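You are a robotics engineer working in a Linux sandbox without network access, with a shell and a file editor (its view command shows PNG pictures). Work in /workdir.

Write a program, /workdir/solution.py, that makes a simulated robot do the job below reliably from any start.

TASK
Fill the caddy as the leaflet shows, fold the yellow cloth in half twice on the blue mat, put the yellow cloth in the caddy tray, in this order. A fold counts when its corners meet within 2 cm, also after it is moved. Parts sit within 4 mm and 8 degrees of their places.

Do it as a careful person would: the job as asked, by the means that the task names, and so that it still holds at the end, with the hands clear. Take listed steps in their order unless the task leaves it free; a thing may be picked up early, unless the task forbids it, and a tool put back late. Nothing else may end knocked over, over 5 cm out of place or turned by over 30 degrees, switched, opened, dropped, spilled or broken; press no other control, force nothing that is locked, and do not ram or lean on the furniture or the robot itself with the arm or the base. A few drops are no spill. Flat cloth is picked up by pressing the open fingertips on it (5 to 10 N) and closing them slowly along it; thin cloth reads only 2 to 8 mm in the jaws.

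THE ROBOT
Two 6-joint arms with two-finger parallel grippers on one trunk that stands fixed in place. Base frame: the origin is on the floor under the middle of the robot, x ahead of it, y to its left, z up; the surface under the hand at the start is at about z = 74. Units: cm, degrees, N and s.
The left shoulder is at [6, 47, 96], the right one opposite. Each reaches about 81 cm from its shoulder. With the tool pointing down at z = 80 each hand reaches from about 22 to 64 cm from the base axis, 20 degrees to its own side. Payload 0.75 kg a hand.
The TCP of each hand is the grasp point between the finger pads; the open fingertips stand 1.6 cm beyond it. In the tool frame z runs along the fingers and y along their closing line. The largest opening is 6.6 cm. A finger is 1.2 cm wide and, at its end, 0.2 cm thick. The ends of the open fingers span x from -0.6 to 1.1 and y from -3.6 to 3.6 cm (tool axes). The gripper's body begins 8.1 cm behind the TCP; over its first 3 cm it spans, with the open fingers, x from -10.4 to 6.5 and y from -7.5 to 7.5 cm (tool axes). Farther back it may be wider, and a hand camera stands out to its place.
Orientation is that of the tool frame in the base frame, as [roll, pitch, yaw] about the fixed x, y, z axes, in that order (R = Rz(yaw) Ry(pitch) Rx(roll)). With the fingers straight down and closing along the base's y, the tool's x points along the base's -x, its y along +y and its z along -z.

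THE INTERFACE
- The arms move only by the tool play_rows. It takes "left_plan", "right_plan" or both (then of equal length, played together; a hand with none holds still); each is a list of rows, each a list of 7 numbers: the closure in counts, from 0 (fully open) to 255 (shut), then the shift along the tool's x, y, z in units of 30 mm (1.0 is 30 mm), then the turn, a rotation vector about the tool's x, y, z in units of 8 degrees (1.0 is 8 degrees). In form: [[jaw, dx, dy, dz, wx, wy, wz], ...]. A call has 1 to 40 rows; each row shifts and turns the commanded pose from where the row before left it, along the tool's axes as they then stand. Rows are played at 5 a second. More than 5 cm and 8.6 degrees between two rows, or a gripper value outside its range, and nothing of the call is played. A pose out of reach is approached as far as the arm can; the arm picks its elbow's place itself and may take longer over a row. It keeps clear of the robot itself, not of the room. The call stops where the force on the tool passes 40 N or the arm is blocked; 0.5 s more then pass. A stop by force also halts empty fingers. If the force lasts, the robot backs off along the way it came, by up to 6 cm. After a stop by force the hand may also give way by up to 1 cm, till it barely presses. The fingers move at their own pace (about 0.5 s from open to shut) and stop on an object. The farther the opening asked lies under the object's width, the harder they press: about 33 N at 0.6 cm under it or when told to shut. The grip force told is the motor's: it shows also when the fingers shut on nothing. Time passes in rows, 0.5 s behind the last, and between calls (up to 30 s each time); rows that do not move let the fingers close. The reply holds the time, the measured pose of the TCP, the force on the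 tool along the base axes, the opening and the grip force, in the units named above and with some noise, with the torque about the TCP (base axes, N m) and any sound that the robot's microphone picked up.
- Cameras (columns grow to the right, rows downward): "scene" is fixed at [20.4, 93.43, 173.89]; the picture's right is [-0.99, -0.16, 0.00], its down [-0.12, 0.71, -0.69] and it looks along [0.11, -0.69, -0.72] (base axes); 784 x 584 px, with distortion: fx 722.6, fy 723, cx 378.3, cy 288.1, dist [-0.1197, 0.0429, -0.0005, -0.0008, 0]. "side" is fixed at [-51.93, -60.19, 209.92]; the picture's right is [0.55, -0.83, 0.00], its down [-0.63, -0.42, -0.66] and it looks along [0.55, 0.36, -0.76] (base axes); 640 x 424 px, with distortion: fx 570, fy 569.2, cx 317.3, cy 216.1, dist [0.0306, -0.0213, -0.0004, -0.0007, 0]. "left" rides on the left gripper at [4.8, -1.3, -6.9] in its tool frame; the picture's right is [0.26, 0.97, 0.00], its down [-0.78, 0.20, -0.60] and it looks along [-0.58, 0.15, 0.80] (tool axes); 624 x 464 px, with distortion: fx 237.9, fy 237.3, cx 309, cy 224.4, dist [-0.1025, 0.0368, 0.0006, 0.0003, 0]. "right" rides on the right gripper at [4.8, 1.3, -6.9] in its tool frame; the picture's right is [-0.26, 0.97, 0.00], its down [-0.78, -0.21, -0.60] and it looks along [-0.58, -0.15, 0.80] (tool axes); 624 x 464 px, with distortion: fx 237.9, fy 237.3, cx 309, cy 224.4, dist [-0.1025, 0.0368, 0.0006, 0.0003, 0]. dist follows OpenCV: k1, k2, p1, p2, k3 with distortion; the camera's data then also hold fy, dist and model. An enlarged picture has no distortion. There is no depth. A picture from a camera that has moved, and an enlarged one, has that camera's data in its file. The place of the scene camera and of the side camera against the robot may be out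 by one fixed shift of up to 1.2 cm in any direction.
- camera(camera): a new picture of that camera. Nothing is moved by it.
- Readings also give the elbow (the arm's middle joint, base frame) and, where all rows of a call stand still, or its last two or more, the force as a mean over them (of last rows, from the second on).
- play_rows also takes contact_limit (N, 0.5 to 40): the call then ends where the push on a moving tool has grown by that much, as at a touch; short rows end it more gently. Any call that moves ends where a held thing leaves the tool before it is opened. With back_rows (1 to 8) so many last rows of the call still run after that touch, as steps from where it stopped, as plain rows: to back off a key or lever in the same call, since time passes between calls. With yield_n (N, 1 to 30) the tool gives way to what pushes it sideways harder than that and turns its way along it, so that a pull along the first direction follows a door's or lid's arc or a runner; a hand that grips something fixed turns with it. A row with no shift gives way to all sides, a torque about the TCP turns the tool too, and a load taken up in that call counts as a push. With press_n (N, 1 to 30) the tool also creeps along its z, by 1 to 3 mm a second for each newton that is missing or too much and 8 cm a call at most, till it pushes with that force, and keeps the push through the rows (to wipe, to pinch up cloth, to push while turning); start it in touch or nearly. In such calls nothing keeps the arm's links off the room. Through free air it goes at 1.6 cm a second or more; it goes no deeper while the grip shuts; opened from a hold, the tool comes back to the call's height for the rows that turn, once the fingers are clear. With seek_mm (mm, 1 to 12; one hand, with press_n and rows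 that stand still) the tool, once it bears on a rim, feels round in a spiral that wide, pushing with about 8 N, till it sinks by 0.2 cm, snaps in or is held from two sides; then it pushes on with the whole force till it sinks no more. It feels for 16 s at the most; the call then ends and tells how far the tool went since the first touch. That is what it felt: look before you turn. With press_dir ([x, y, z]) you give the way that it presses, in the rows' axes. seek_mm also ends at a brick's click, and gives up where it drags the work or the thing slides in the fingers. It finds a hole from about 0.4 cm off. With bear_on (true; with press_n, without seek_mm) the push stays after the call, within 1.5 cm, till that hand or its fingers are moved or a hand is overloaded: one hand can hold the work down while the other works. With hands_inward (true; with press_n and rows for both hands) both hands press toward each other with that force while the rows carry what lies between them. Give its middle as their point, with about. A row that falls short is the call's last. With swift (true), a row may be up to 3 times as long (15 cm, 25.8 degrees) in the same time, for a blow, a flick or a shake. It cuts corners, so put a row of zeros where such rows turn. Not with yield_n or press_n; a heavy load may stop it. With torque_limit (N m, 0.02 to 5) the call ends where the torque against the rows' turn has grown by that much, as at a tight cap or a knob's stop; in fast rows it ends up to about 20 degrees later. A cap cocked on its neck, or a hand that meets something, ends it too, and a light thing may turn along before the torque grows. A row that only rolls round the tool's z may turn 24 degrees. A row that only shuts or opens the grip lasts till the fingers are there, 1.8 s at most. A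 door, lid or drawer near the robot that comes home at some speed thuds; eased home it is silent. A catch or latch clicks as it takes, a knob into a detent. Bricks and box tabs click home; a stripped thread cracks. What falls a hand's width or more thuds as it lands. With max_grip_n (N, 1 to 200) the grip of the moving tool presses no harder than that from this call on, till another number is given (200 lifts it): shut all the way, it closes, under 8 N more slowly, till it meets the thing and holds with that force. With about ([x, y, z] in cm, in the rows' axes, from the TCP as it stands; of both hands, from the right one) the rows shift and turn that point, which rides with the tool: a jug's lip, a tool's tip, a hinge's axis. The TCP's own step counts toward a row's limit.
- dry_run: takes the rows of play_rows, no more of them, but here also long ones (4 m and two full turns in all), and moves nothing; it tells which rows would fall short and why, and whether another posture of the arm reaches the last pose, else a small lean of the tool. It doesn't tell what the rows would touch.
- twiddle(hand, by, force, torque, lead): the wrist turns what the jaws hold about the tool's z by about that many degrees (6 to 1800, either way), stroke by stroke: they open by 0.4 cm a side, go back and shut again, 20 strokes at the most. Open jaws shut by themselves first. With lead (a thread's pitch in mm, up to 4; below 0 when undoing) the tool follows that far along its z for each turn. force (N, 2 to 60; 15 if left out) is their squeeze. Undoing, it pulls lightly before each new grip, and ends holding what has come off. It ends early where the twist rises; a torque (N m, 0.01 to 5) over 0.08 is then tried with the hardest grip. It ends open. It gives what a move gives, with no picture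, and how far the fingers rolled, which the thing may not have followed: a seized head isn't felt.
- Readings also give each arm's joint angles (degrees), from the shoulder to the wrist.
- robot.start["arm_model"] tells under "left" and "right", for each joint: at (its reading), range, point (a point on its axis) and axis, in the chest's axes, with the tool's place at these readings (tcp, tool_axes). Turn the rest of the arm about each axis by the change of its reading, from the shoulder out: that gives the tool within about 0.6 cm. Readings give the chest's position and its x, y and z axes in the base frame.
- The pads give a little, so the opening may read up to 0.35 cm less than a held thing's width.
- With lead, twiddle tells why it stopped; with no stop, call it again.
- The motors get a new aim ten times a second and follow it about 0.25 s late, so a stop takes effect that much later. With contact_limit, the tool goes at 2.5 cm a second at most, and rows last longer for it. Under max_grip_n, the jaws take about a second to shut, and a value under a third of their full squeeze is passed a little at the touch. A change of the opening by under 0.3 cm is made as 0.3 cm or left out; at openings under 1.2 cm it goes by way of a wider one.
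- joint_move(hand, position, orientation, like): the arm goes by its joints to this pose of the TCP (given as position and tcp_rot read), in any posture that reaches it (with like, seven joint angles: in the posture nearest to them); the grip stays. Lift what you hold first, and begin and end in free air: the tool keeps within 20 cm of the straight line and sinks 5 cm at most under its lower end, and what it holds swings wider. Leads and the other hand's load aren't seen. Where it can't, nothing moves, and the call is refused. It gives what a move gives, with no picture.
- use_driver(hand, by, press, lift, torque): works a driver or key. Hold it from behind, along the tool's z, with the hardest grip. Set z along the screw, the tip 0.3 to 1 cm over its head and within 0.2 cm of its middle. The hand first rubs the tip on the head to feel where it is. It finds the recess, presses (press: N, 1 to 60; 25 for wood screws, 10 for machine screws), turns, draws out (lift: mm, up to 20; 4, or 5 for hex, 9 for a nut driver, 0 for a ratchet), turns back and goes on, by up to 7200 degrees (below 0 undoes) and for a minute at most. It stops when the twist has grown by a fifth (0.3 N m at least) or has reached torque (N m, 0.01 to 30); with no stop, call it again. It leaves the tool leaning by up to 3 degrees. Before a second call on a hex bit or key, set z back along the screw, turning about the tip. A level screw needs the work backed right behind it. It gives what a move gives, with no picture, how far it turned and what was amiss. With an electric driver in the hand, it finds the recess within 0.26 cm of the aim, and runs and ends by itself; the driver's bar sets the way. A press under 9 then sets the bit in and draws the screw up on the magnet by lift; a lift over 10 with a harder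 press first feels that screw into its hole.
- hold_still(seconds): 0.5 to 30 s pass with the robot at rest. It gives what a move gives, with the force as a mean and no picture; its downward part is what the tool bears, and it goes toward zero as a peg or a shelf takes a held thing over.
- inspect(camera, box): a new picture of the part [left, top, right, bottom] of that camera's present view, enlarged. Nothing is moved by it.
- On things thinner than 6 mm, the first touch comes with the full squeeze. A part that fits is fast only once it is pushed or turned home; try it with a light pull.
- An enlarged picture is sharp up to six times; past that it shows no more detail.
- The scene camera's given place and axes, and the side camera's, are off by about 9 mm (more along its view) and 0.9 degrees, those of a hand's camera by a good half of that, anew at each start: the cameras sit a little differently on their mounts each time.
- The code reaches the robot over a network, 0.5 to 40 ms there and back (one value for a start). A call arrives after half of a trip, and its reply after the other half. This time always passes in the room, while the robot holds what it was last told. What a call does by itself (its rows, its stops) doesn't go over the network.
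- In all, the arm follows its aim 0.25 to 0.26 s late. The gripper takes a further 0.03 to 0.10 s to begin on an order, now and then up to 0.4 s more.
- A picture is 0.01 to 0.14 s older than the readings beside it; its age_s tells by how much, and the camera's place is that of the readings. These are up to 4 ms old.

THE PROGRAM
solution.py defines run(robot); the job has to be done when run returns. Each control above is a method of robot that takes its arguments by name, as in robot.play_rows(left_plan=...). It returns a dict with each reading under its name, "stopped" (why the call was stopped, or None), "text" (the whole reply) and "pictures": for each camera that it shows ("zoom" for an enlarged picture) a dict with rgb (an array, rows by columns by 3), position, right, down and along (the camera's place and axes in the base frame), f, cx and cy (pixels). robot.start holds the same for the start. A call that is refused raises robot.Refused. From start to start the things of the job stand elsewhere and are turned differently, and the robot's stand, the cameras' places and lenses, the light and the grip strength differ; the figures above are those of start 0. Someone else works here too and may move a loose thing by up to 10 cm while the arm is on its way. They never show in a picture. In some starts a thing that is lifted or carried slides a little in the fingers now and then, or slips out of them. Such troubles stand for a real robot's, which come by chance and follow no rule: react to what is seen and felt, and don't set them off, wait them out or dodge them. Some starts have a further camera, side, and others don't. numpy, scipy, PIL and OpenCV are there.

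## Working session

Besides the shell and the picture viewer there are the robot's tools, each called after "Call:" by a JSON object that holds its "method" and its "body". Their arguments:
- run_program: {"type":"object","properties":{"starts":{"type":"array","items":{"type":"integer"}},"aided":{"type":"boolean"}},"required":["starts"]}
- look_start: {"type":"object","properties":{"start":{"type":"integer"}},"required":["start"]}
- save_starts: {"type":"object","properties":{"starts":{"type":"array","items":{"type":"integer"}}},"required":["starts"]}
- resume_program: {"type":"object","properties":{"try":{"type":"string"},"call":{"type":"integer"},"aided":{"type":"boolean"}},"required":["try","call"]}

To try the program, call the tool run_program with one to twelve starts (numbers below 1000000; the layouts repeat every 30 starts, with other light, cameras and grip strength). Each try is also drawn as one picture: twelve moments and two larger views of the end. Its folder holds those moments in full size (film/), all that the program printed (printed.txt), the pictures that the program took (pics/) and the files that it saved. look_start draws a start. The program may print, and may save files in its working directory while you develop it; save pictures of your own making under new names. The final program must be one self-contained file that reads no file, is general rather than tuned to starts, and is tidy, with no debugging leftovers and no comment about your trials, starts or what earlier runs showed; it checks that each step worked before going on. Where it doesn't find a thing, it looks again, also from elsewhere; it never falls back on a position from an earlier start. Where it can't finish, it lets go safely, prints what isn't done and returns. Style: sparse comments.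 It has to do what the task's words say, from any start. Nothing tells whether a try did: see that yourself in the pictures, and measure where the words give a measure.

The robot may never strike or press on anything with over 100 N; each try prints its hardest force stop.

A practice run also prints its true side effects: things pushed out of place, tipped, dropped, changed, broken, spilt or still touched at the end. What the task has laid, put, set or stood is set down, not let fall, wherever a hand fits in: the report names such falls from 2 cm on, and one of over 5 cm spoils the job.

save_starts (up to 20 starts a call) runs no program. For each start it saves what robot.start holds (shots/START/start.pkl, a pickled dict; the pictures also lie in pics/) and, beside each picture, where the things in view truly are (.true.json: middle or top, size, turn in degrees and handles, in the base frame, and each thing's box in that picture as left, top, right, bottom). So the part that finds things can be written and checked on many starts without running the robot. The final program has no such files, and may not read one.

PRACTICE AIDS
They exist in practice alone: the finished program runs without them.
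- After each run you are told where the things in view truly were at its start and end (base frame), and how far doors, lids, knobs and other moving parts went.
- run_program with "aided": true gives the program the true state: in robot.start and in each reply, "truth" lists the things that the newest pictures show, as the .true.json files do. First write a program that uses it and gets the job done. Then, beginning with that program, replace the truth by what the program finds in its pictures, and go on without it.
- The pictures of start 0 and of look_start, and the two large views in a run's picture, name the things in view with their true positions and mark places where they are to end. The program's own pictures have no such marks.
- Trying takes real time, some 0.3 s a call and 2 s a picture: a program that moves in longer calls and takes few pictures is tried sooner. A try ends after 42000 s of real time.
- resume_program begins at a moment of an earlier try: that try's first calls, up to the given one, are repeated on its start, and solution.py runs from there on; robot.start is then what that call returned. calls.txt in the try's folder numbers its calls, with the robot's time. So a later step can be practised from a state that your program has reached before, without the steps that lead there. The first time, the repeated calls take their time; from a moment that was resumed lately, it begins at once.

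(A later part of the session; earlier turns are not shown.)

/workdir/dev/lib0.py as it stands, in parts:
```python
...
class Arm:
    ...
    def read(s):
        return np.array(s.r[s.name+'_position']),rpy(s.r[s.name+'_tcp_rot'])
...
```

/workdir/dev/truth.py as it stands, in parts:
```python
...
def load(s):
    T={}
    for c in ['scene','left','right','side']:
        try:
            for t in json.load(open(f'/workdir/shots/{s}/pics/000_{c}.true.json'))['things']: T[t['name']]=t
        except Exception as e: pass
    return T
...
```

```bash
cd /workdir; ls /tmp/final_146.py /tmp/src_ctx27 2>&1 | head -3; ls runs/149_start219 runs/146_start200; ls runs/149_start219/pics 2>/dev/null | wc -l; cat > dev/g1.py <<'EOF'
import pickle,glob,sys,numpy as np
np.set_printoptions(precision=1,suppress=True,linewidth=200)
for s in sys.argv[2:]:
    M=pickle.load(open(f'/workdir/runs/{sys.argv[1]}_start{s}/log.pkl','rb'))['marks']; print('\n==',s,np.array([m['x'] for m in M if m['tag']=='brink']),end=''); 
    for k,m in enumerate(M):
        if m['tag'] in('landed','strip'): print('\n',m['tag'][0],m['call'],end=' ')
        if m['tag']=='end': e=m
        if m['tag']=='shut':
            t=(m[m['hand']]['tool']@[0,0,1.6,1])[:3]-[17.5,0,83]
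            print('|%s o%.1f d%.1f x%.1f%s g%.1f'%(m['hand'][0].upper()+'*'*int(e.get('lead',0)>0),e['out'],e['droop'],t[0],' HIGH'*int(t[2]>2),m['gap']),end=' ')
        if m['tag']=='deeper': print('+%s%.1f g%.1f'%(m['hand'][0],m['lack'],m['gap']),end=' ')
        if m['tag'] in('fail','short') and m['why']!='time': print('!',M[k-1]['tag'],m['call'],str(m['why'])[-22:],end=' ')
        if m['tag']=='layers': print('missed',m['missed'],end=' ')
EOF
python3 dev/g1.py 149 219 226 239 215 222 208 189 185 141 149 135; echo; tail -22 runs/149_start192/log.txt | grep -v overview | cut -c1-200 | head -9
```

```text
/tmp/final_146.py

/tmp/src_ctx27:
runs/146_start200:
cal.pkl
calls.txt
film.png
printed.txt
solution.py

runs/149_start219:
calls.txt
film.png
log.pkl
log.txt
printed.txt
solution.py
0

== 219 [-0.1 -0.1]! paged 369 ot both hold the cloth 
 l 456 |L o2.3 d2.0 x-0.0 g1.8 |R o2.2 d0.8 x1.8 g1.8 +r1.5 g1.8 
 l 495 |L o2.6 d1.2 x0.2 g1.8 |R o1.7 d2.5 x1.4 g1.8 +r1.1 g2.1 
 l 585 |L o-0.1 d3.1 x-0.0 g2.3 |R o2.0 d1.9 x1.3 g1.8 +r1.3 g1.8 
 s 677 |R o2.3 d1.8 x2.4 g1.8 |L o2.3 d0.0 x0.3 g2.6 missed 0 +r1.5 g1.0 ! close 765 orners have come apart 
== 226 [-0.4 -0.6]! caught 278 oes not hold the cloth ! fail 288 s now the measured one ! short 298 could not be picked up 
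 l 389 |L o1.6 d2.0 x-0.5 g1.8 |R o1.9 d1.8 x0.6 g1.8 
 l 424 |L o1.7 d2.3 x-0.3 g2.0 |R o0.7 d5.3 x2.3 g0.0 ! end 456 None ! end 466 None ! short 469 t get hold of a corner 
 l 564 |L o1.4 d1.8 x-0.6 g1.8 |R o1.1 d2.2 x0.6 g0.0 ! end 596 None ! end 606 None ! short 609 t get hold of a corner ! paged 726 s now the measured one ! short 727 a move was stopped 
== 239 [-0.3 -0.5]
 l 415 |R o1.9 d2.5 x1.1 g0.0 |R o2.6 d2.0 x0.8 g0.0 |R o2.2 d2.2 x0.6 g0.0 ! shut 451 t get hold of a corner ! tail 539 oth does not hang open 
 l 622 |R o1.6 d2.3 x1.2 g1.9 |L o2.3 d2.0 x1.7 g1.9 +r1.1 g1.6 +l1.4 g1.6 
 l 664 |R o1.7 d2.8 x1.2 g1.9 |L o1.6 d3.8 x1.6 g1.9 
 s 727 |R o1.9 d2.2 x1.9 g1.9 |L o3.1 d1.9 x2.5 g1.6 missed 210 |R* o3.5 d1.9 x1.9 g1.9 +l1.5 g1.0 ! square 782 econd fold is not even 
== 215 [-0.2 -0.2]
 l 354 |R o1.6 d0.5 x1.1 g1.8 ! shut 372 None ! end 382 None ! end 392 None ! short 395 t get hold of a corner |L o0.7 d8.5 x5.2 g0.0 |L o0.4 d8.5 x5.2 g0.0 |L o0.7 d8.5 x5.4 g0.0 ! shut 449 could not be picked up |L o0.8 d8.5 x5.4 g0.0 |L o0.8 d8.5 x5.5 g0.0 |L o0.8 d8.5 x5.5 g0.0 ! shut 496 could not be picked up |L o1.0 d8.5 x5.3 g0.0 |L o1.0 d8.5 x5.5 g0.0 |L o1.0 d8.5 x5.4 g0.0 ! shut 543 could not be picked up |L o1.0 d8.5 x5.5 g0.0 |L o1.0 d8.5 x5.4 g0.0 |L o1.0 d8.5 x5.4 g0.0 ! shut 591 could not be picked up |L o1.0 d8.5 x5.5 g0.0 |L o1.0 d8.5 x5.1 g0.0 |L o1.0 d8.5 x5.4 g0.0 ! shut 639 could not be picked up |L o1.0 d8.5 x5.3 g0.0 |L o1.0 d8.5 x5.1 g0.0 |L o1.0 d8.5 x5.2 g0.0 ! shut 688 could not be picked up |L o1.0 d8.5 x5.4 g0.0 |L o1.0 d8.5 x5.5 g0.0 |L o1.0 d8.5 x5.3 g0.0 ! shut 737 could not be picked up |L o1.0 d8.5 x5.5 g0.0 |L o0.8 d8.5 x5.6 g0.0 |L o1.0 d8.5 x5.4 g0.0 ! shut 784 could not be picked up 
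== 222 [0.4 0.2]
 l 555 |R o2.6 d1.2 x0.9 g1.8 |L o2.9 d0.4 x0.6 g1.8 
 l 590 |R o1.4 d3.8 x1.1 g2.4 |L o2.6 d1.9 x0.7 g1.8 
 s 669 |R o2.9 d1.9 x0.8 g10.2 |L o3.5 d1.3 x1.7 g3.0 missed 0 ! close 767 ts corners do not meet 
 l 887 |R o2.5 d2.5 x0.7 g1.8 |L o2.6 d0.0 x0.7 g2.4 
 l 922 |R o2.0 d1.8 x0.3 g1.8 |L o3.1 d0.5 x0.5 g1.8 
 s 988 |R o2.9 d1.8 x-0.1 HIGH g2.7 |L o3.5 d0.7 x1.4 g2.7 missed 0 ! overview 1113  no longer in its well 
== 208 [0. 0.]
 l 381 |R o1.9 d1.2 x-0.0 g1.7 |L o2.3 d2.2 x1.1 g1.7 
 l 416 |R o1.7 d2.3 x0.5 g0.7 |L o1.3 d3.7 x1.0 g2.0 ! stretched 447 oes not hold the cloth 
 l 533 |R o2.6 d0.8 x0.1 g1.7 |L o2.5 d1.0 x0.7 g0.0 |L* o2.8 d0.7 x0.8 g1.7 
 l 580 |R o2.0 d2.2 x0.0 g2.0 |L o1.9 d2.3 x1.0 g1.7 
 l 697 |R o2.5 d1.0 x-0.1 g1.7 |L o1.9 d2.0 x0.8 g1.7 
 s 762 |R o2.6 d1.8 x-0.1 g2.3 |L o2.8 d0.5 x1.4 g2.3 missed 0 +l1.3 g2.3 ! laid 807  end does not lie flat 
== 189 [-0.1 -0.1]! tail 354 oth does not hang open 
 l 439 |L o2.2 d1.3 x0.0 g1.5 |R o2.9 d3.0 x1.8 g1.9 
 l 474 |L o1.1 d2.5 x0.2 g2.5 |R o2.6 d1.8 x1.7 g1.9 +r1.3 g0.0 ! deeper 502 oes not hold the cloth 
 l 604 |L o2.5 d1.0 x-0.2 g1.9 |R o1.9 d1.9 x1.9 g1.5 +r1.5 g1.5 
 l 643 |L o1.4 d2.0 x0.3 g1.9 |R o1.1 d2.7 x1.8 g0.0 |R* o1.0 d2.8 x1.5 g0.0 ! end 687 None ! short 690 t get hold of a corner 
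 l 820 |L o1.7 d2.2 x0.1 g1.9 |R o2.3 d1.9 x1.5 g1.9 +r1.2 g1.5 
 l 859 |L o1.7 d2.2 x-0.4 g1.9 |R o2.5 d1.9 x1.9 g1.5 +r1.5 g0.0 ! deeper 886 oes not hold the cloth 
== 185 [-0.2 -0.2]! tail 355 oth does not hang open 
 l 440 |R o2.0 d1.6 x0.5 g2.0 |L o0.1 d3.2 x1.2 g2.0 
 l 475 |R o1.4 d2.7 x0.7 g2.0 |L o1.6 d2.5 x1.1 g2.0 +l1.0 g2.0 
 l 562 |R o1.3 d2.3 x0.7 g2.3 |L o-0.1 d3.2 x1.1 g0.0 ! end 594 None |L* o-0.1 d3.5 x0.9 g2.0 
 s 645 |R o2.5 d1.9 x1.3 g1.0 |L o2.2 d1.9 x2.0 g2.6 missed 0 +r0.9 g2.0 +l1.5 g1.7 ! deeper 677 oes not hold the cloth 
== 141 [-0.1 -0.2]
 l 407 |L o1.9 d2.2 x0.3 g1.9 |R o1.7 d2.3 x1.3 g1.9 +r1.2 g1.9 
 l 446 |L o1.9 d1.6 x0.3 g1.9 |R o1.7 d2.0 x1.4 g1.9 +r1.5 g0.0 ! deeper 473 oes not hold the cloth 
 l 559 |L o1.3 d2.7 x0.3 g2.6 |R o1.6 d2.2 x1.4 g1.9 +r1.5 g1.6 
 l 599 |L o-0.1 d3.1 x0.4 g1.9 |R o2.0 d2.2 x1.4 g1.9 +r1.2 g0.0 ! deeper 626 oes not hold the cloth 
 l 837 |L o2.3 d1.8 x0.2 g3.5 |R o1.6 d0.5 x1.2 g1.6 +r1.5 g0.0 ! deeper 864 oes not hold the cloth 
== 149 [-0.4 -0.4]
 l 376 |L o2.3 d1.3 x1.4 g1.7 |R o1.4 d0.4 x0.9 g1.9 +l1.5 g1.9 +r1.5 g0.0 ! deeper 406 oes not hold the cloth 
 l 550 |L o1.7 d1.9 x1.3 g1.7 |R o1.7 d1.5 x1.1 g1.7 +l1.5 g1.7 +r1.5 g1.2 
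 l 592 |L o-0.1 d3.1 x1.5 g0.0 |L o-0.1 d3.0 x1.4 g0.0 |L o-0.1 d3.1 x1.4 g0.0 ! shut 628 t get hold of a corner ! tail 720 oth does not hang open 
== 135 [-1.1 -1.1]! stretched 360 oes not hold the cloth 
 l 450 |L o1.7 d1.2 x-0.7 g1.8 |R o1.1 d0.7 x0.1 g1.3 +r1.5 g1.8 
 l 489 |L o1.6 d2.0 x-0.5 g1.8 |R o0.4 d3.1 x-0.1 g0.0 ! end 521 None ! end 531 None ! short 534 t get hold of a corner 
 l 624 |L o1.3 d0.8 x-0.5 g1.8 |R o1.0 d1.9 x-0.2 g9.0 
 l 661 ! landed 666 ick out over the stand 
 l 766 |L o1.3 d2.2 x-0.6 g1.9 |R o0.4 d2.5 x-0.3 g9.7 
 l 803 |L o1.7 d1.5 x-0.6 g1.8 |R o1.1 d1.5 x-0.3 g3.4 
 l 883 |L o1.3 d1.9 x-0.5 g2.0 |R o0.7 d1.5 x-0.0 g1.9 +r1.5 g1.8 
 l 922 |L o0.5 d2.3 x-0.4 g1.4 |R o1.4 d1.2 x-0.1 g1.9 +r0.9 g1.8 
 s 986 |R o2.0 d1.3 x-1.0 HIGH g2.5 |L o2.0 d0.0 x-0.2 g3.0 missed 0 ! close 1090 orners have come apart 
       [-0.41, -0.06, -2.13],
       [-0.08, -0.  , -2.46]])}
[107 157 210] MARK identify 6.60 6.56 {'item': 'air duster', 'kind': 'W', 'place': array([65.88, -3.64, 74.4 ,  0.  ,  0.  ,  1.  ]), 'true': array([65.4, -2.7, 80.3,  0. ])}
[113 165 219] MARK identify 6.60 6.56 {'item': 'putty pot', 'kind': 'S', 'place': array([ 39.85, -20.23,  74.  ,   0.  ,   0.  ,   1.  ]), 'true': array([ 39.6, -19.7,  76.8,   0. ])}
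[113 165 219] MARK plan 6.60 6.56 {'item': 'putty pot', 'hand': 'right', 'tilt': 56, 'room': np.float64(0.4875006371332429), 'steepest': 60}
[119 176 228] MARK carry 6.60 3.68 {'lift': 10, 'detour': array([2.5 , 4.33])}
[120 179 230] STOP play_rows stopped in row 5 (right hand): the held thing left the tool; the commanded pose is now the measured one
[120 179 230] MARK trouble 6.60 0.00 {'why': 'the putty pot is not firmly in the hand', 'gap': array(0.)}
[128 191 241] MARK identify 6.60 6.60 {'item': 'putty pot', 'kind': '?', 'place': array([0., 0., 0., 0., 0., 0.]), 'true': array([  0.3, -32.8,   1.9,  90. ])}
```

```bash
cd /workdir; cat src/p5_caddy.py | grep -v '# dev$'; grep -E "MARK (square|close|laid|stored)" runs/149_start219/log.txt | sed 's/np.float64//g;s/array//g' | cut -c1-230; python3 dev/g3.py 149 | cut -c1-120
```

```text
# ---------------------------------------------------------------- filling the caddy

def gripping(point, yaw, tilt):
    """The pose that has the point between its fingertips, with a level closing line."""
    return shifted(pose(point, point[2], yaw, tilt * heading(yaw)), -0.4 * np.sin(np.radians(tilt)) * heading(yaw))


def grips(arm, item, place, tilt):
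    """The poses that hold the item at this place with the fingers tilted so far from its axis."""
    point = place.foot + max(4.6, item.shoulder - 1.8) * place.axis
    if place.axis[2]:
        turns = sorted(range(-140, 141, 10), key=abs) if abs(tilt) < 70 else ()
        return [gripping(point, bearing(arm.outward(point)) + turn, tilt) for turn in turns]
    side = 1 if tilt > 0 else -1
    cos, sin = heading(tilt - 90 * side)
    if cos < 0.69:
        return []
    tool = gripping(point, bearing(side * place.axis), tilt - 90 * side)
    return [arm.unwound(backed(tool, max(TIP - (item.width / 2 - 0.25 - 0.6 * abs(sin)) / cos, 0)))]


def footed(tool, foot, point):
    """The pose, moved so that the held item's foot is at the point."""
    return np.r_[point - pose_frame(tool)[:3, :3] @ foot, tool[3:]]


def pivoted(held, turn):
    pads, axes = np.array([0, 0, 0.8]), rot([0, turn, 0])
    return Place(pads + axes @ (held.foot - pads), axes @ held.axis)


def skin(view, item, held):
    """The colours on the held item's top and on the upper part of its side toward the camera."""
    axes, arc = [np.cross(held.axis, (0, 1, 0)), (0, 1, 0), held.axis], heading(np.arange(-60, 61, 5)) / 2
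    side = [at_height((item.width if z < item.shoulder else item.cap_width) * arc, z) for z in np.arange(2.6, item.height, 0.1)]
    top = [side[-1] * [share, 1, 1] for share in np.linspace(1, -1.3, 24)]
    camera = np.linalg.inv(view.arm.tool) @ view.frame
    shades = np.sqrt(sample(view.raw, view.project(held.foot + np.array(side + top) @ axes, camera)))
    return shades / shades.mean()


def turn_in_hand(view, item, held, before):
    """By how much the item has pivoted between the fingers since it showed these colours."""
    return min(range(-40, 41), key=lambda turn: np.abs(skin(view, item, pivoted(held, turn)) - before).mean())


Grasp = namedtuple("Grasp", "room arm tilt take")


class Filling:
    def __init__(self, table):
        self.table, self.left, self.right, self.places = table, table.left, table.right, table.places

    def in_well(self, views, item):
        """An empty well looks black."""
        foot = self.table.well(item).foot
        light = np.median([sample(view.rgb.max(-1), view.project(at_height(grid(foot, 0.6, 0.3), RIM))) for view in views])
        sure, place = find_standing(views, item, at_height(grid(foot, 0.8, 0.4).reshape(-1, 2), FLOOR))
        return light > 45 and sure > 0.4 and norm(place.foot - foot) < 0.6

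    def identify(self, views, item, near):
        well, spots = self.table.well(item), self.table.ground(near, 22)
        if norm(near - well.foot[:2]) < 15 and self.in_well(views, item):
            return well
        found = find_standing(views, item, spots[spots[:, 2] < RIM]), find_lying(views, item, spots)
        options = [(sure * sharpness(views, item, place) / (5 + place.axis[2]), place) for sure, place in found if sure > 0.3]
        place = max(options, key=first)[1] if options else None
        return place

    def locate(self, item):
        """Look for the item where it was last, then all round the caddy."""
        last = [self.places[item].foot[:2]] if item in self.places else []
        for near in last + list(placed(self.table.caddy, [(0, -14), (20, -10), (0, 10), (-22, -8)])):
            arm = self.right if norm(near - self.right.shoulder[:2]) < norm(near - self.left.shoulder[:2]) + 10 else self.left
            place = self.identify(self.table.overview(arm, near), item, near)
            if place is not None:
                self.places[item] = place
                return place
        raise Trouble(f"the {item.name} was not found")

    def best_grip(self, arm, item, places, tilt, spare=0.5, wanted=0.9):
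        """The room that the best pose for one of these places leaves, with the pose and the place."""
        hand, best = hand_points(min(item.width + spare, arm.OPEN)), (-9, None, None)
        for place in places:
            for rank, tool in enumerate(grips(arm, item, place, tilt)):
                if best[0] < wanted - rank / 120 and arm.stretch(tool) < 59.8:
                    path = [backed(tool, distance) for distance in (0, 3, 6, 10)]
                    if arm.reaches(tool, 59.8) and arm.reaches(path[-1], 59.8):
                        room = min(wanted, *(self.table.room(arm, p, hand, item) for p in path))
                        best = max(best, (room - rank / 120, tool, place), key=first)
        return best

    def plan(self, item, targets, steepest, least):
        source = self.places[item]
        best = Grasp(-0.65, None, 0, None)
        for tilt in sorted(range(0 if source.axis[2] else -steepest, steepest + 1, 4), key=abs):
            for arm in (self.right, self.left):
                if best.room < 0.9 - abs(tilt) / 200 and grips(arm, item, source, tilt):
                    room = self.best_grip(arm, item, targets, tilt)[0]
                    if room - abs(tilt) / 200 > best.room:
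                        spare, take, _ = self.best_grip(arm, item, [source], tilt, 2.0, 1.5)
                        if spare > least:
                            best = max(best, Grasp(min(room, 0.6 * spare) - abs(tilt) / 200, arm, tilt, take), key=first)
        return best if best.arm else None

    def in_tray(self, item, turns=()):
        """Places in the tray where the item can wait for a better grip: upright, or lying so turned from the arm."""
        others = [foot + other.height / 2 * axis for other, (foot, axis) in self.places.items() if other is not item]
        spots = [spot for spot in placed(self.table.caddy, [(3.5, -5, FLOOR), (-3.5, -5, FLOOR), (3.5, 0, FLOOR)])
                 if all(norm(spot - other) > 8 for other in others)]
        axes = at_height(heading(bearing(self.right.outward(self.table.caddy)) + np.array(turns)), 0)
        return ([Place(spot + item.width / 2 * UP - item.height / 2 * axis, axis) for axis in axes for spot in spots]
                or [Place(spot, UP) for spot in spots])

    def pick(self, item, grasp):
        """Gives the item's place in the tool's axes."""
        arm, tool, (foot, axis) = grasp.arm, grasp.take, self.places[item]
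        park(self.left if arm is self.right else self.right)
        arm.opening = arm.OPEN
        travel(arm, backed(tool, 10))
        view, spots = look(arm), foot + 0.9 * item.shoulder * axis + at_height(grid((0, 0), 0.8, 0.4), 0)
        if sample(view.mask(item.colour) | view.mask(item.cap), view.project(spots)).mean() < 0.1:
            raise Trouble(f"the {item.name} is no longer where it was")
        arm.opening = min(item.width + 2.0, arm.OPEN)
        if arm.move(backed(tool, 7), backed(tool, 1), step=2.5, wait=1):
            raise Trouble(f"the way to the {item.name} is blocked")
        arm.settle(tool, 0.15, 5 if axis[2] else 2, height=0.3)
        inverse = np.linalg.inv(arm.tool)
        arm.jaws(item.width - 0.2, rows=5, wait=1)
        arm.jaws(0)
        self.check_grip(item, arm)
        return Place((inverse @ [*foot, 1])[:3] * [1, 0, 1], inverse[:3, :3] @ axis)

    def check_grip(self, item, arm, stopped=None):
        if stopped or abs(arm.gap - item.width) > 0.6:
            raise Trouble(f"the {item.name} is not firmly in the hand")

    def carry(self, item, arm, held, tool):
        """Take the item to a pose by the lowest way that has room, going round the others if need be."""
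        axes = [np.cross((0, 1, 0), held.axis), (0, 1, 0), held.axis]
        rims = [held.foot + at_height(item.width / 2 * heading(np.arange(0, 360, 45)), z) @ axes for z in (0, 3)]
        hand, start, tool = np.concatenate([hand_points(item.width), *rims]), arm.pose, arm.unwound(tool)
        detours = [(0, 0), *(size * heading(way) for size in (5, 9) for way in (0, 30, -30, 60, -60, 90, -90))]
        for lift, detour in product(range(4, 20, 2), detours):
            top = max(start[2] + lift, tool[2])
            stops = raised(start, top), raised(shifted(start, detour), top), raised(tool, top)
            path = arm.leg(*stops[:2], 5)[1:] + arm.leg(*stops[1:], 23)
            if all(self.table.room(arm, p, hand, item) > 1.3 for p in path) and arm.reaches(stops[1], 60.3):
                break
        stopped = arm.move(*stops, tool, step=2.5, wait=1)
        self.places[item] = Place(at_height(arm.pose, TABLE), UP)
        self.check_grip(item, arm, stopped)

    def seat(self, item, grasp, held):
        """Dip the tipped item's low edge into the well, draw it against the wall, right it and push it down."""
        arm = grasp.arm
        _, tool, well = self.best_grip(arm, item, [self.table.well(item)], grasp.tilt)
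        mouth = np.r_[well.foot[:2], tool[5]]

        def over(forward, aside, z, tip=9):
            return footed(gripping(well.foot, tool[5], grasp.tilt + tip), held.foot, placed(mouth, [forward, aside, RIM + z]))

        def foot():
            point = arm.tool @ [*held.foot, 1]
            return np.r_[local(mouth, point), point[2] - RIM]

        self.carry(item, arm, held, over(0, 0, 1.8, 5))
        before = skin(look(arm), item, held)
        for forward, aside in ((0.5, 0), (0.6, 0.3), (0.6, -0.3)):
            arm.settle(over(forward, aside, 0.9), 0.12, 5, held.foot, 0.3)
            arm.move(over(forward - 0.2, aside, -0.6), step=0.3)
            for count in range(9):
                if foot()[2] < -0.6 or foot()[0] < -0.8:
                    break
                arm.move(over(foot()[0] - 0.22, aside + 0.1 * (-1) ** count, foot()[2] - 0.13), wait=1)
            self.check_grip(item, arm)
            wall = max(foot()[0], -0.5)
            for tip in (9, 8, 6, 4, 2, 2, 2):
                (_, y, z), turn = foot(), turn_in_hand(look(arm), item, held, before)
                if turn < -6 and z > -2:
                    return self.set_down(item, grasp._replace(tilt=grasp.tilt + turn), pivoted(held, turn), self.in_tray(item))
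                if not -2.3 < z < -0.4:
                    break
                arm.move(over(wall * (z > -1.5) - 0.1, y, z - 0.5, tip), step=0.25, wait=1)
            if foot()[2] < -1.3:
                return self.let_go(item, arm, well, 0.5)
        raise Trouble(f"the {item.name} does not go into its well")

    def set_down(self, item, grasp, held, places):
        arm = grasp.arm
        _, tool, place = self.best_grip(arm, item, places, grasp.tilt)
        if tool is None:
            raise Trouble(f"there is no place for the {item.name}")
        self.carry(item, arm, held, footed(tool, held.foot, place.foot + 3.5 * UP))
        arm.move(shifted(arm.pose, z=-2), step=1)
        arm.press([arm.row()] * 8, 2)
        self.let_go(item, arm, place, 1.5)

    def let_go(self, item, arm, place, spare):
        self.places[item] = place
        arm.jaws(item.width + spare, rows=4)
        arm.move(backed(arm.pose, 10), step=2.5)

    def fetch(self, item):
        """Take the item to its well or, if no grip does for that, to the tray."""
        aims = [([self.table.well(item)], 60), (self.in_tray(item), 68),
                (self.in_tray(item, (150, -150, 120, -120)), 132), (self.in_tray(item, (80, -80, 40, -40)), 132)]
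        for least, (targets, steepest) in [*product([0.8], aims[:2]), *product([-0.8], aims)]:
            if grasp := self.plan(item, targets, steepest, least):
                break
        else:
            raise Trouble(f"the {item.name} is out of reach")
        arm, held = grasp.arm, None
        try:
            held = self.pick(item, grasp)
            if steepest == 60:
                self.seat(item, grasp, held)
            else:
                self.set_down(item, grasp, held, targets)
        except Trouble as trouble:
            with suppress(Trouble):
                if held and abs(arm.gap - item.width) < 0.6:
                    return self.set_down(item, grasp, held, self.in_tray(item) + self.in_tray(item, range(0, 360, 45)))
            if held and arm.gap > 0.5:
                arm.press([arm.row()] * 25, 2)
            self.let_go(item, arm, self.places[item], 1.5)

    def draw_caddy(self, item):
        """Draw the caddy nearer if the item's well is at the end of the arms' reach. Gives whether it did."""
        table, caddy = self.table, self.table.caddy
        way = -self.right.outward(table.well(item).foot)
        for distance in (*np.arange(0, 9, 0.5), 0):
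            table.move_caddy(caddy + at_height(distance * way, 0))
            if any(self.best_grip(arm, item, [table.well(item)], tilt)[0] > -0.1
                   for arm, tilt in product((self.right, self.left), range(4, 53, 8))):
                break
        table.move_caddy(caddy)
        if distance:
            table.shift_caddy((distance + 1) * way)
        return distance > 0

    def fill(self):
        for item in ITEMS:
            for _ in range(12):
                if norm(self.locate(item).foot - self.table.well(item).foot) < 0.1:
                    break
                with suppress(Trouble):
                    if not self.draw_caddy(item):
                        self.fetch(item)
            else:
                raise Trouble(f"the {item.name} is not in its well")

    def check(self):
        views = self.table.overview(self.right, self.table.caddy[:2])
        for item in ITEMS:
            if not self.in_well(views, item):
                raise Trouble(f"the {item.name} is no longer in its well")
[711 1238 2414] MARK laid 0.23 0.08 {'corner': ([29.  , 14.04]), 'off': ([-0.93,  5.12]), 'blunt': (0.38101525615558396), 'turn': (-3.567434815239423)}
[718 1251 2437] MARK square 6.60 1.48 {'sides': ([15.65, 14.87, 14.26, 15.43]), 'lack': ([0.43, 0.21, 0.08, 0.69]), 'yaw': (-18.1991729736328), 'ridges': (0.0)}
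[722 1256 2441] MARK close 6.60 1.48 {'hand': 'left', 'corner': ([29.18, 14.62, 74.65]), 'yaw': (-18.1991729736328), 'spread': (0.9412078477141635)}
[725 1258 2444] MARK close 6.60 1.48 {'hand': 'left', 'corner': ([29.18, 14.62, 74.65]), 'yaw': (-18.1991729736328), 'spread': (0.8876480964252367)}
[728 1261 2447] MARK close 6.60 1.48 {'hand': 'left', 'corner': ([29.18, 14.62, 74.65]), 'yaw': (-18.1991729736328), 'spread': (0.949239797746898)}
[737 1279 2488] MARK square 6.60 1.48 {'sides': ([15.35, 14.85, 14.74, 15.78]), 'lack': ([0.43, 0.14, 0.17, 0.74]), 'yaw': (243.01976776123047), 'ridges': (0.0)}
[751 1308 2553] MARK stored 6.60 6.58 {'over': (0.44547525150746914), 'area': (218.51999999999998), 'sides': ([15.77, 12.63, 14.08, 17.52]), 'lack': ([2.09, 0.06, 0.06, 1.39]), 'yaw': (-21.123204273604642), 'mid': ([-0.08,  0.17])
[757 1316 2561] MARK close 6.60 6.58 {'hand': 'left', 'corner': ([40.03, -2.06, 74.9 ]), 'yaw': (-119.74481582641602), 'spread': (3.8626171210954676)}
[760 1319 2563] MARK close 6.60 6.58 {'hand': 'left', 'corner': ([40.03, -2.06, 74.9 ]), 'yaw': (-119.74481582641602), 'spread': (2.7601991395348935)}
[763 1322 2566] MARK close 6.60 6.58 {'hand': 'left', 'corner': ([40.03, -2.06, 74.9 ]), 'yaw': (-119.74481582641602), 'spread': (3.818548957425023)}

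135 dep [2.1 2.5] bot [ 0.2 -0.1] top [-0.   0.9] [-0.4  0.4] spread 1.6 moved [-0.   0.2  0.2] spread 1.4 lean [76.7 -1
219 dep [12.2  1.2] bot [-3.4 -3.2] top [-7.5 -5.8] [-6.5 -5.2] spread 14.1 moved [ 0. -0.  0.] spread 13.4 lean [77.1 -
222 dep [2.6 3.7] bot [-0.5  0.8] top [0.4 1.5] [-1.   0.2] spread 2.5 
222 dep [2.7 3. ] bot [0.1 0. ] top [-0.   0.2] [-0.6  0.3] spread 1.0 moved [0.  0.1 0. ] spread 1.1 lean [77.2  1.7  2
239 dep [9.6 3. ] bot [-0.7 -6.2] top [7.9 5.4] [-4.6 -1.5] spread 14.4 
```

```bash
cd /workdir; python3 - <<'EOF'
import glob,re,collections
n=0; lifts=collections.Counter(); out=[]
for f in sorted(glob.glob('runs/1[2-4]*/log.txt')):
    L=open(f).read().split('\n')
    if not any('MARK carry' in l for l in L): continue
    n+=1; item=None
    for k,l in enumerate(L):
        if 'MARK plan' in l: item=re.search(r"'item': '(.*?)'",l)[1]
        if 'MARK carry' in l:
            m=re.search(r"'lift': (\d+)",l); lift=int(m[1]) if m else -1; lifts[lift]+=1
            if 'left the tool' in L[k+1] or 'left the tool' in L[k-1]:
                t=[x for x in L[k:] if 'MARK identify' in x][:1]
                out.append(f"{f[5:8]}/{f[14:17]} {item[:5]} l{lift} "+(re.sub(r' +','',t[0].split("'true': array")[-1]) if t else ''))
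print(n,sorted(lifts.items())); print('; '.join(out))
EOF
```

```text
104 [(4, 506), (6, 26), (8, 46), (10, 42), (12, 3), (14, 2)]
125/89/ scree l4 ([34.4,-27.7,79.3,0.])}; 132/113 putty l4 ([53.3,-18.3,77.2,0.])}; 132/128 putty l4 ([24.6,-6.9,76.8,0.])}; 136/141 putty l4 ([26.6,-15.5,75.9,90.])}; 138/132 air d l4 ([39.9,-8.5,79.9,0.])}; 138/132 scree l4 ([44.6,-21.2,79.5,20.])}; 140/199 putty l8 ([41.8,-10.7,76.8,0.])}; 140/199 putty l8 ([38.8,-6.7,75.9,90.])}; 141/149 putty l4 ([43.9,-17.,77.2,0.])}; 141/149 putty l4 ([52.,-12.1,77.5,52.])}; 141/149 putty l4 ([45.8,-16.,77.2,0.])}; 141/182 putty l4 ([36.6,-28.3,76.8,0.])}; 141/182 putty l4 ([45.1,-20.4,77.2,0.])}; 141/182 scree l4 ([26.8,-27.7,79.3,0.])}; 141/191 air d l4 ([39.3,-24.3,79.9,0.])}; 141/191 air d l4 ([39.,-24.2,79.9,0.])}; 141/191 scree l4 ([39.9,-1.5,79.3,0.])}; 148/208 putty l6 ([36.9,13.2,1.9,90.])}; 149/149 air d l4 ([43.,-4.,80.3,0.])}; 149/192 putty l10 ([0.3,-32.8,1.9,90.])}; 149/222 putty l12 ([56.7,-11.9,76.3,90.])}
```

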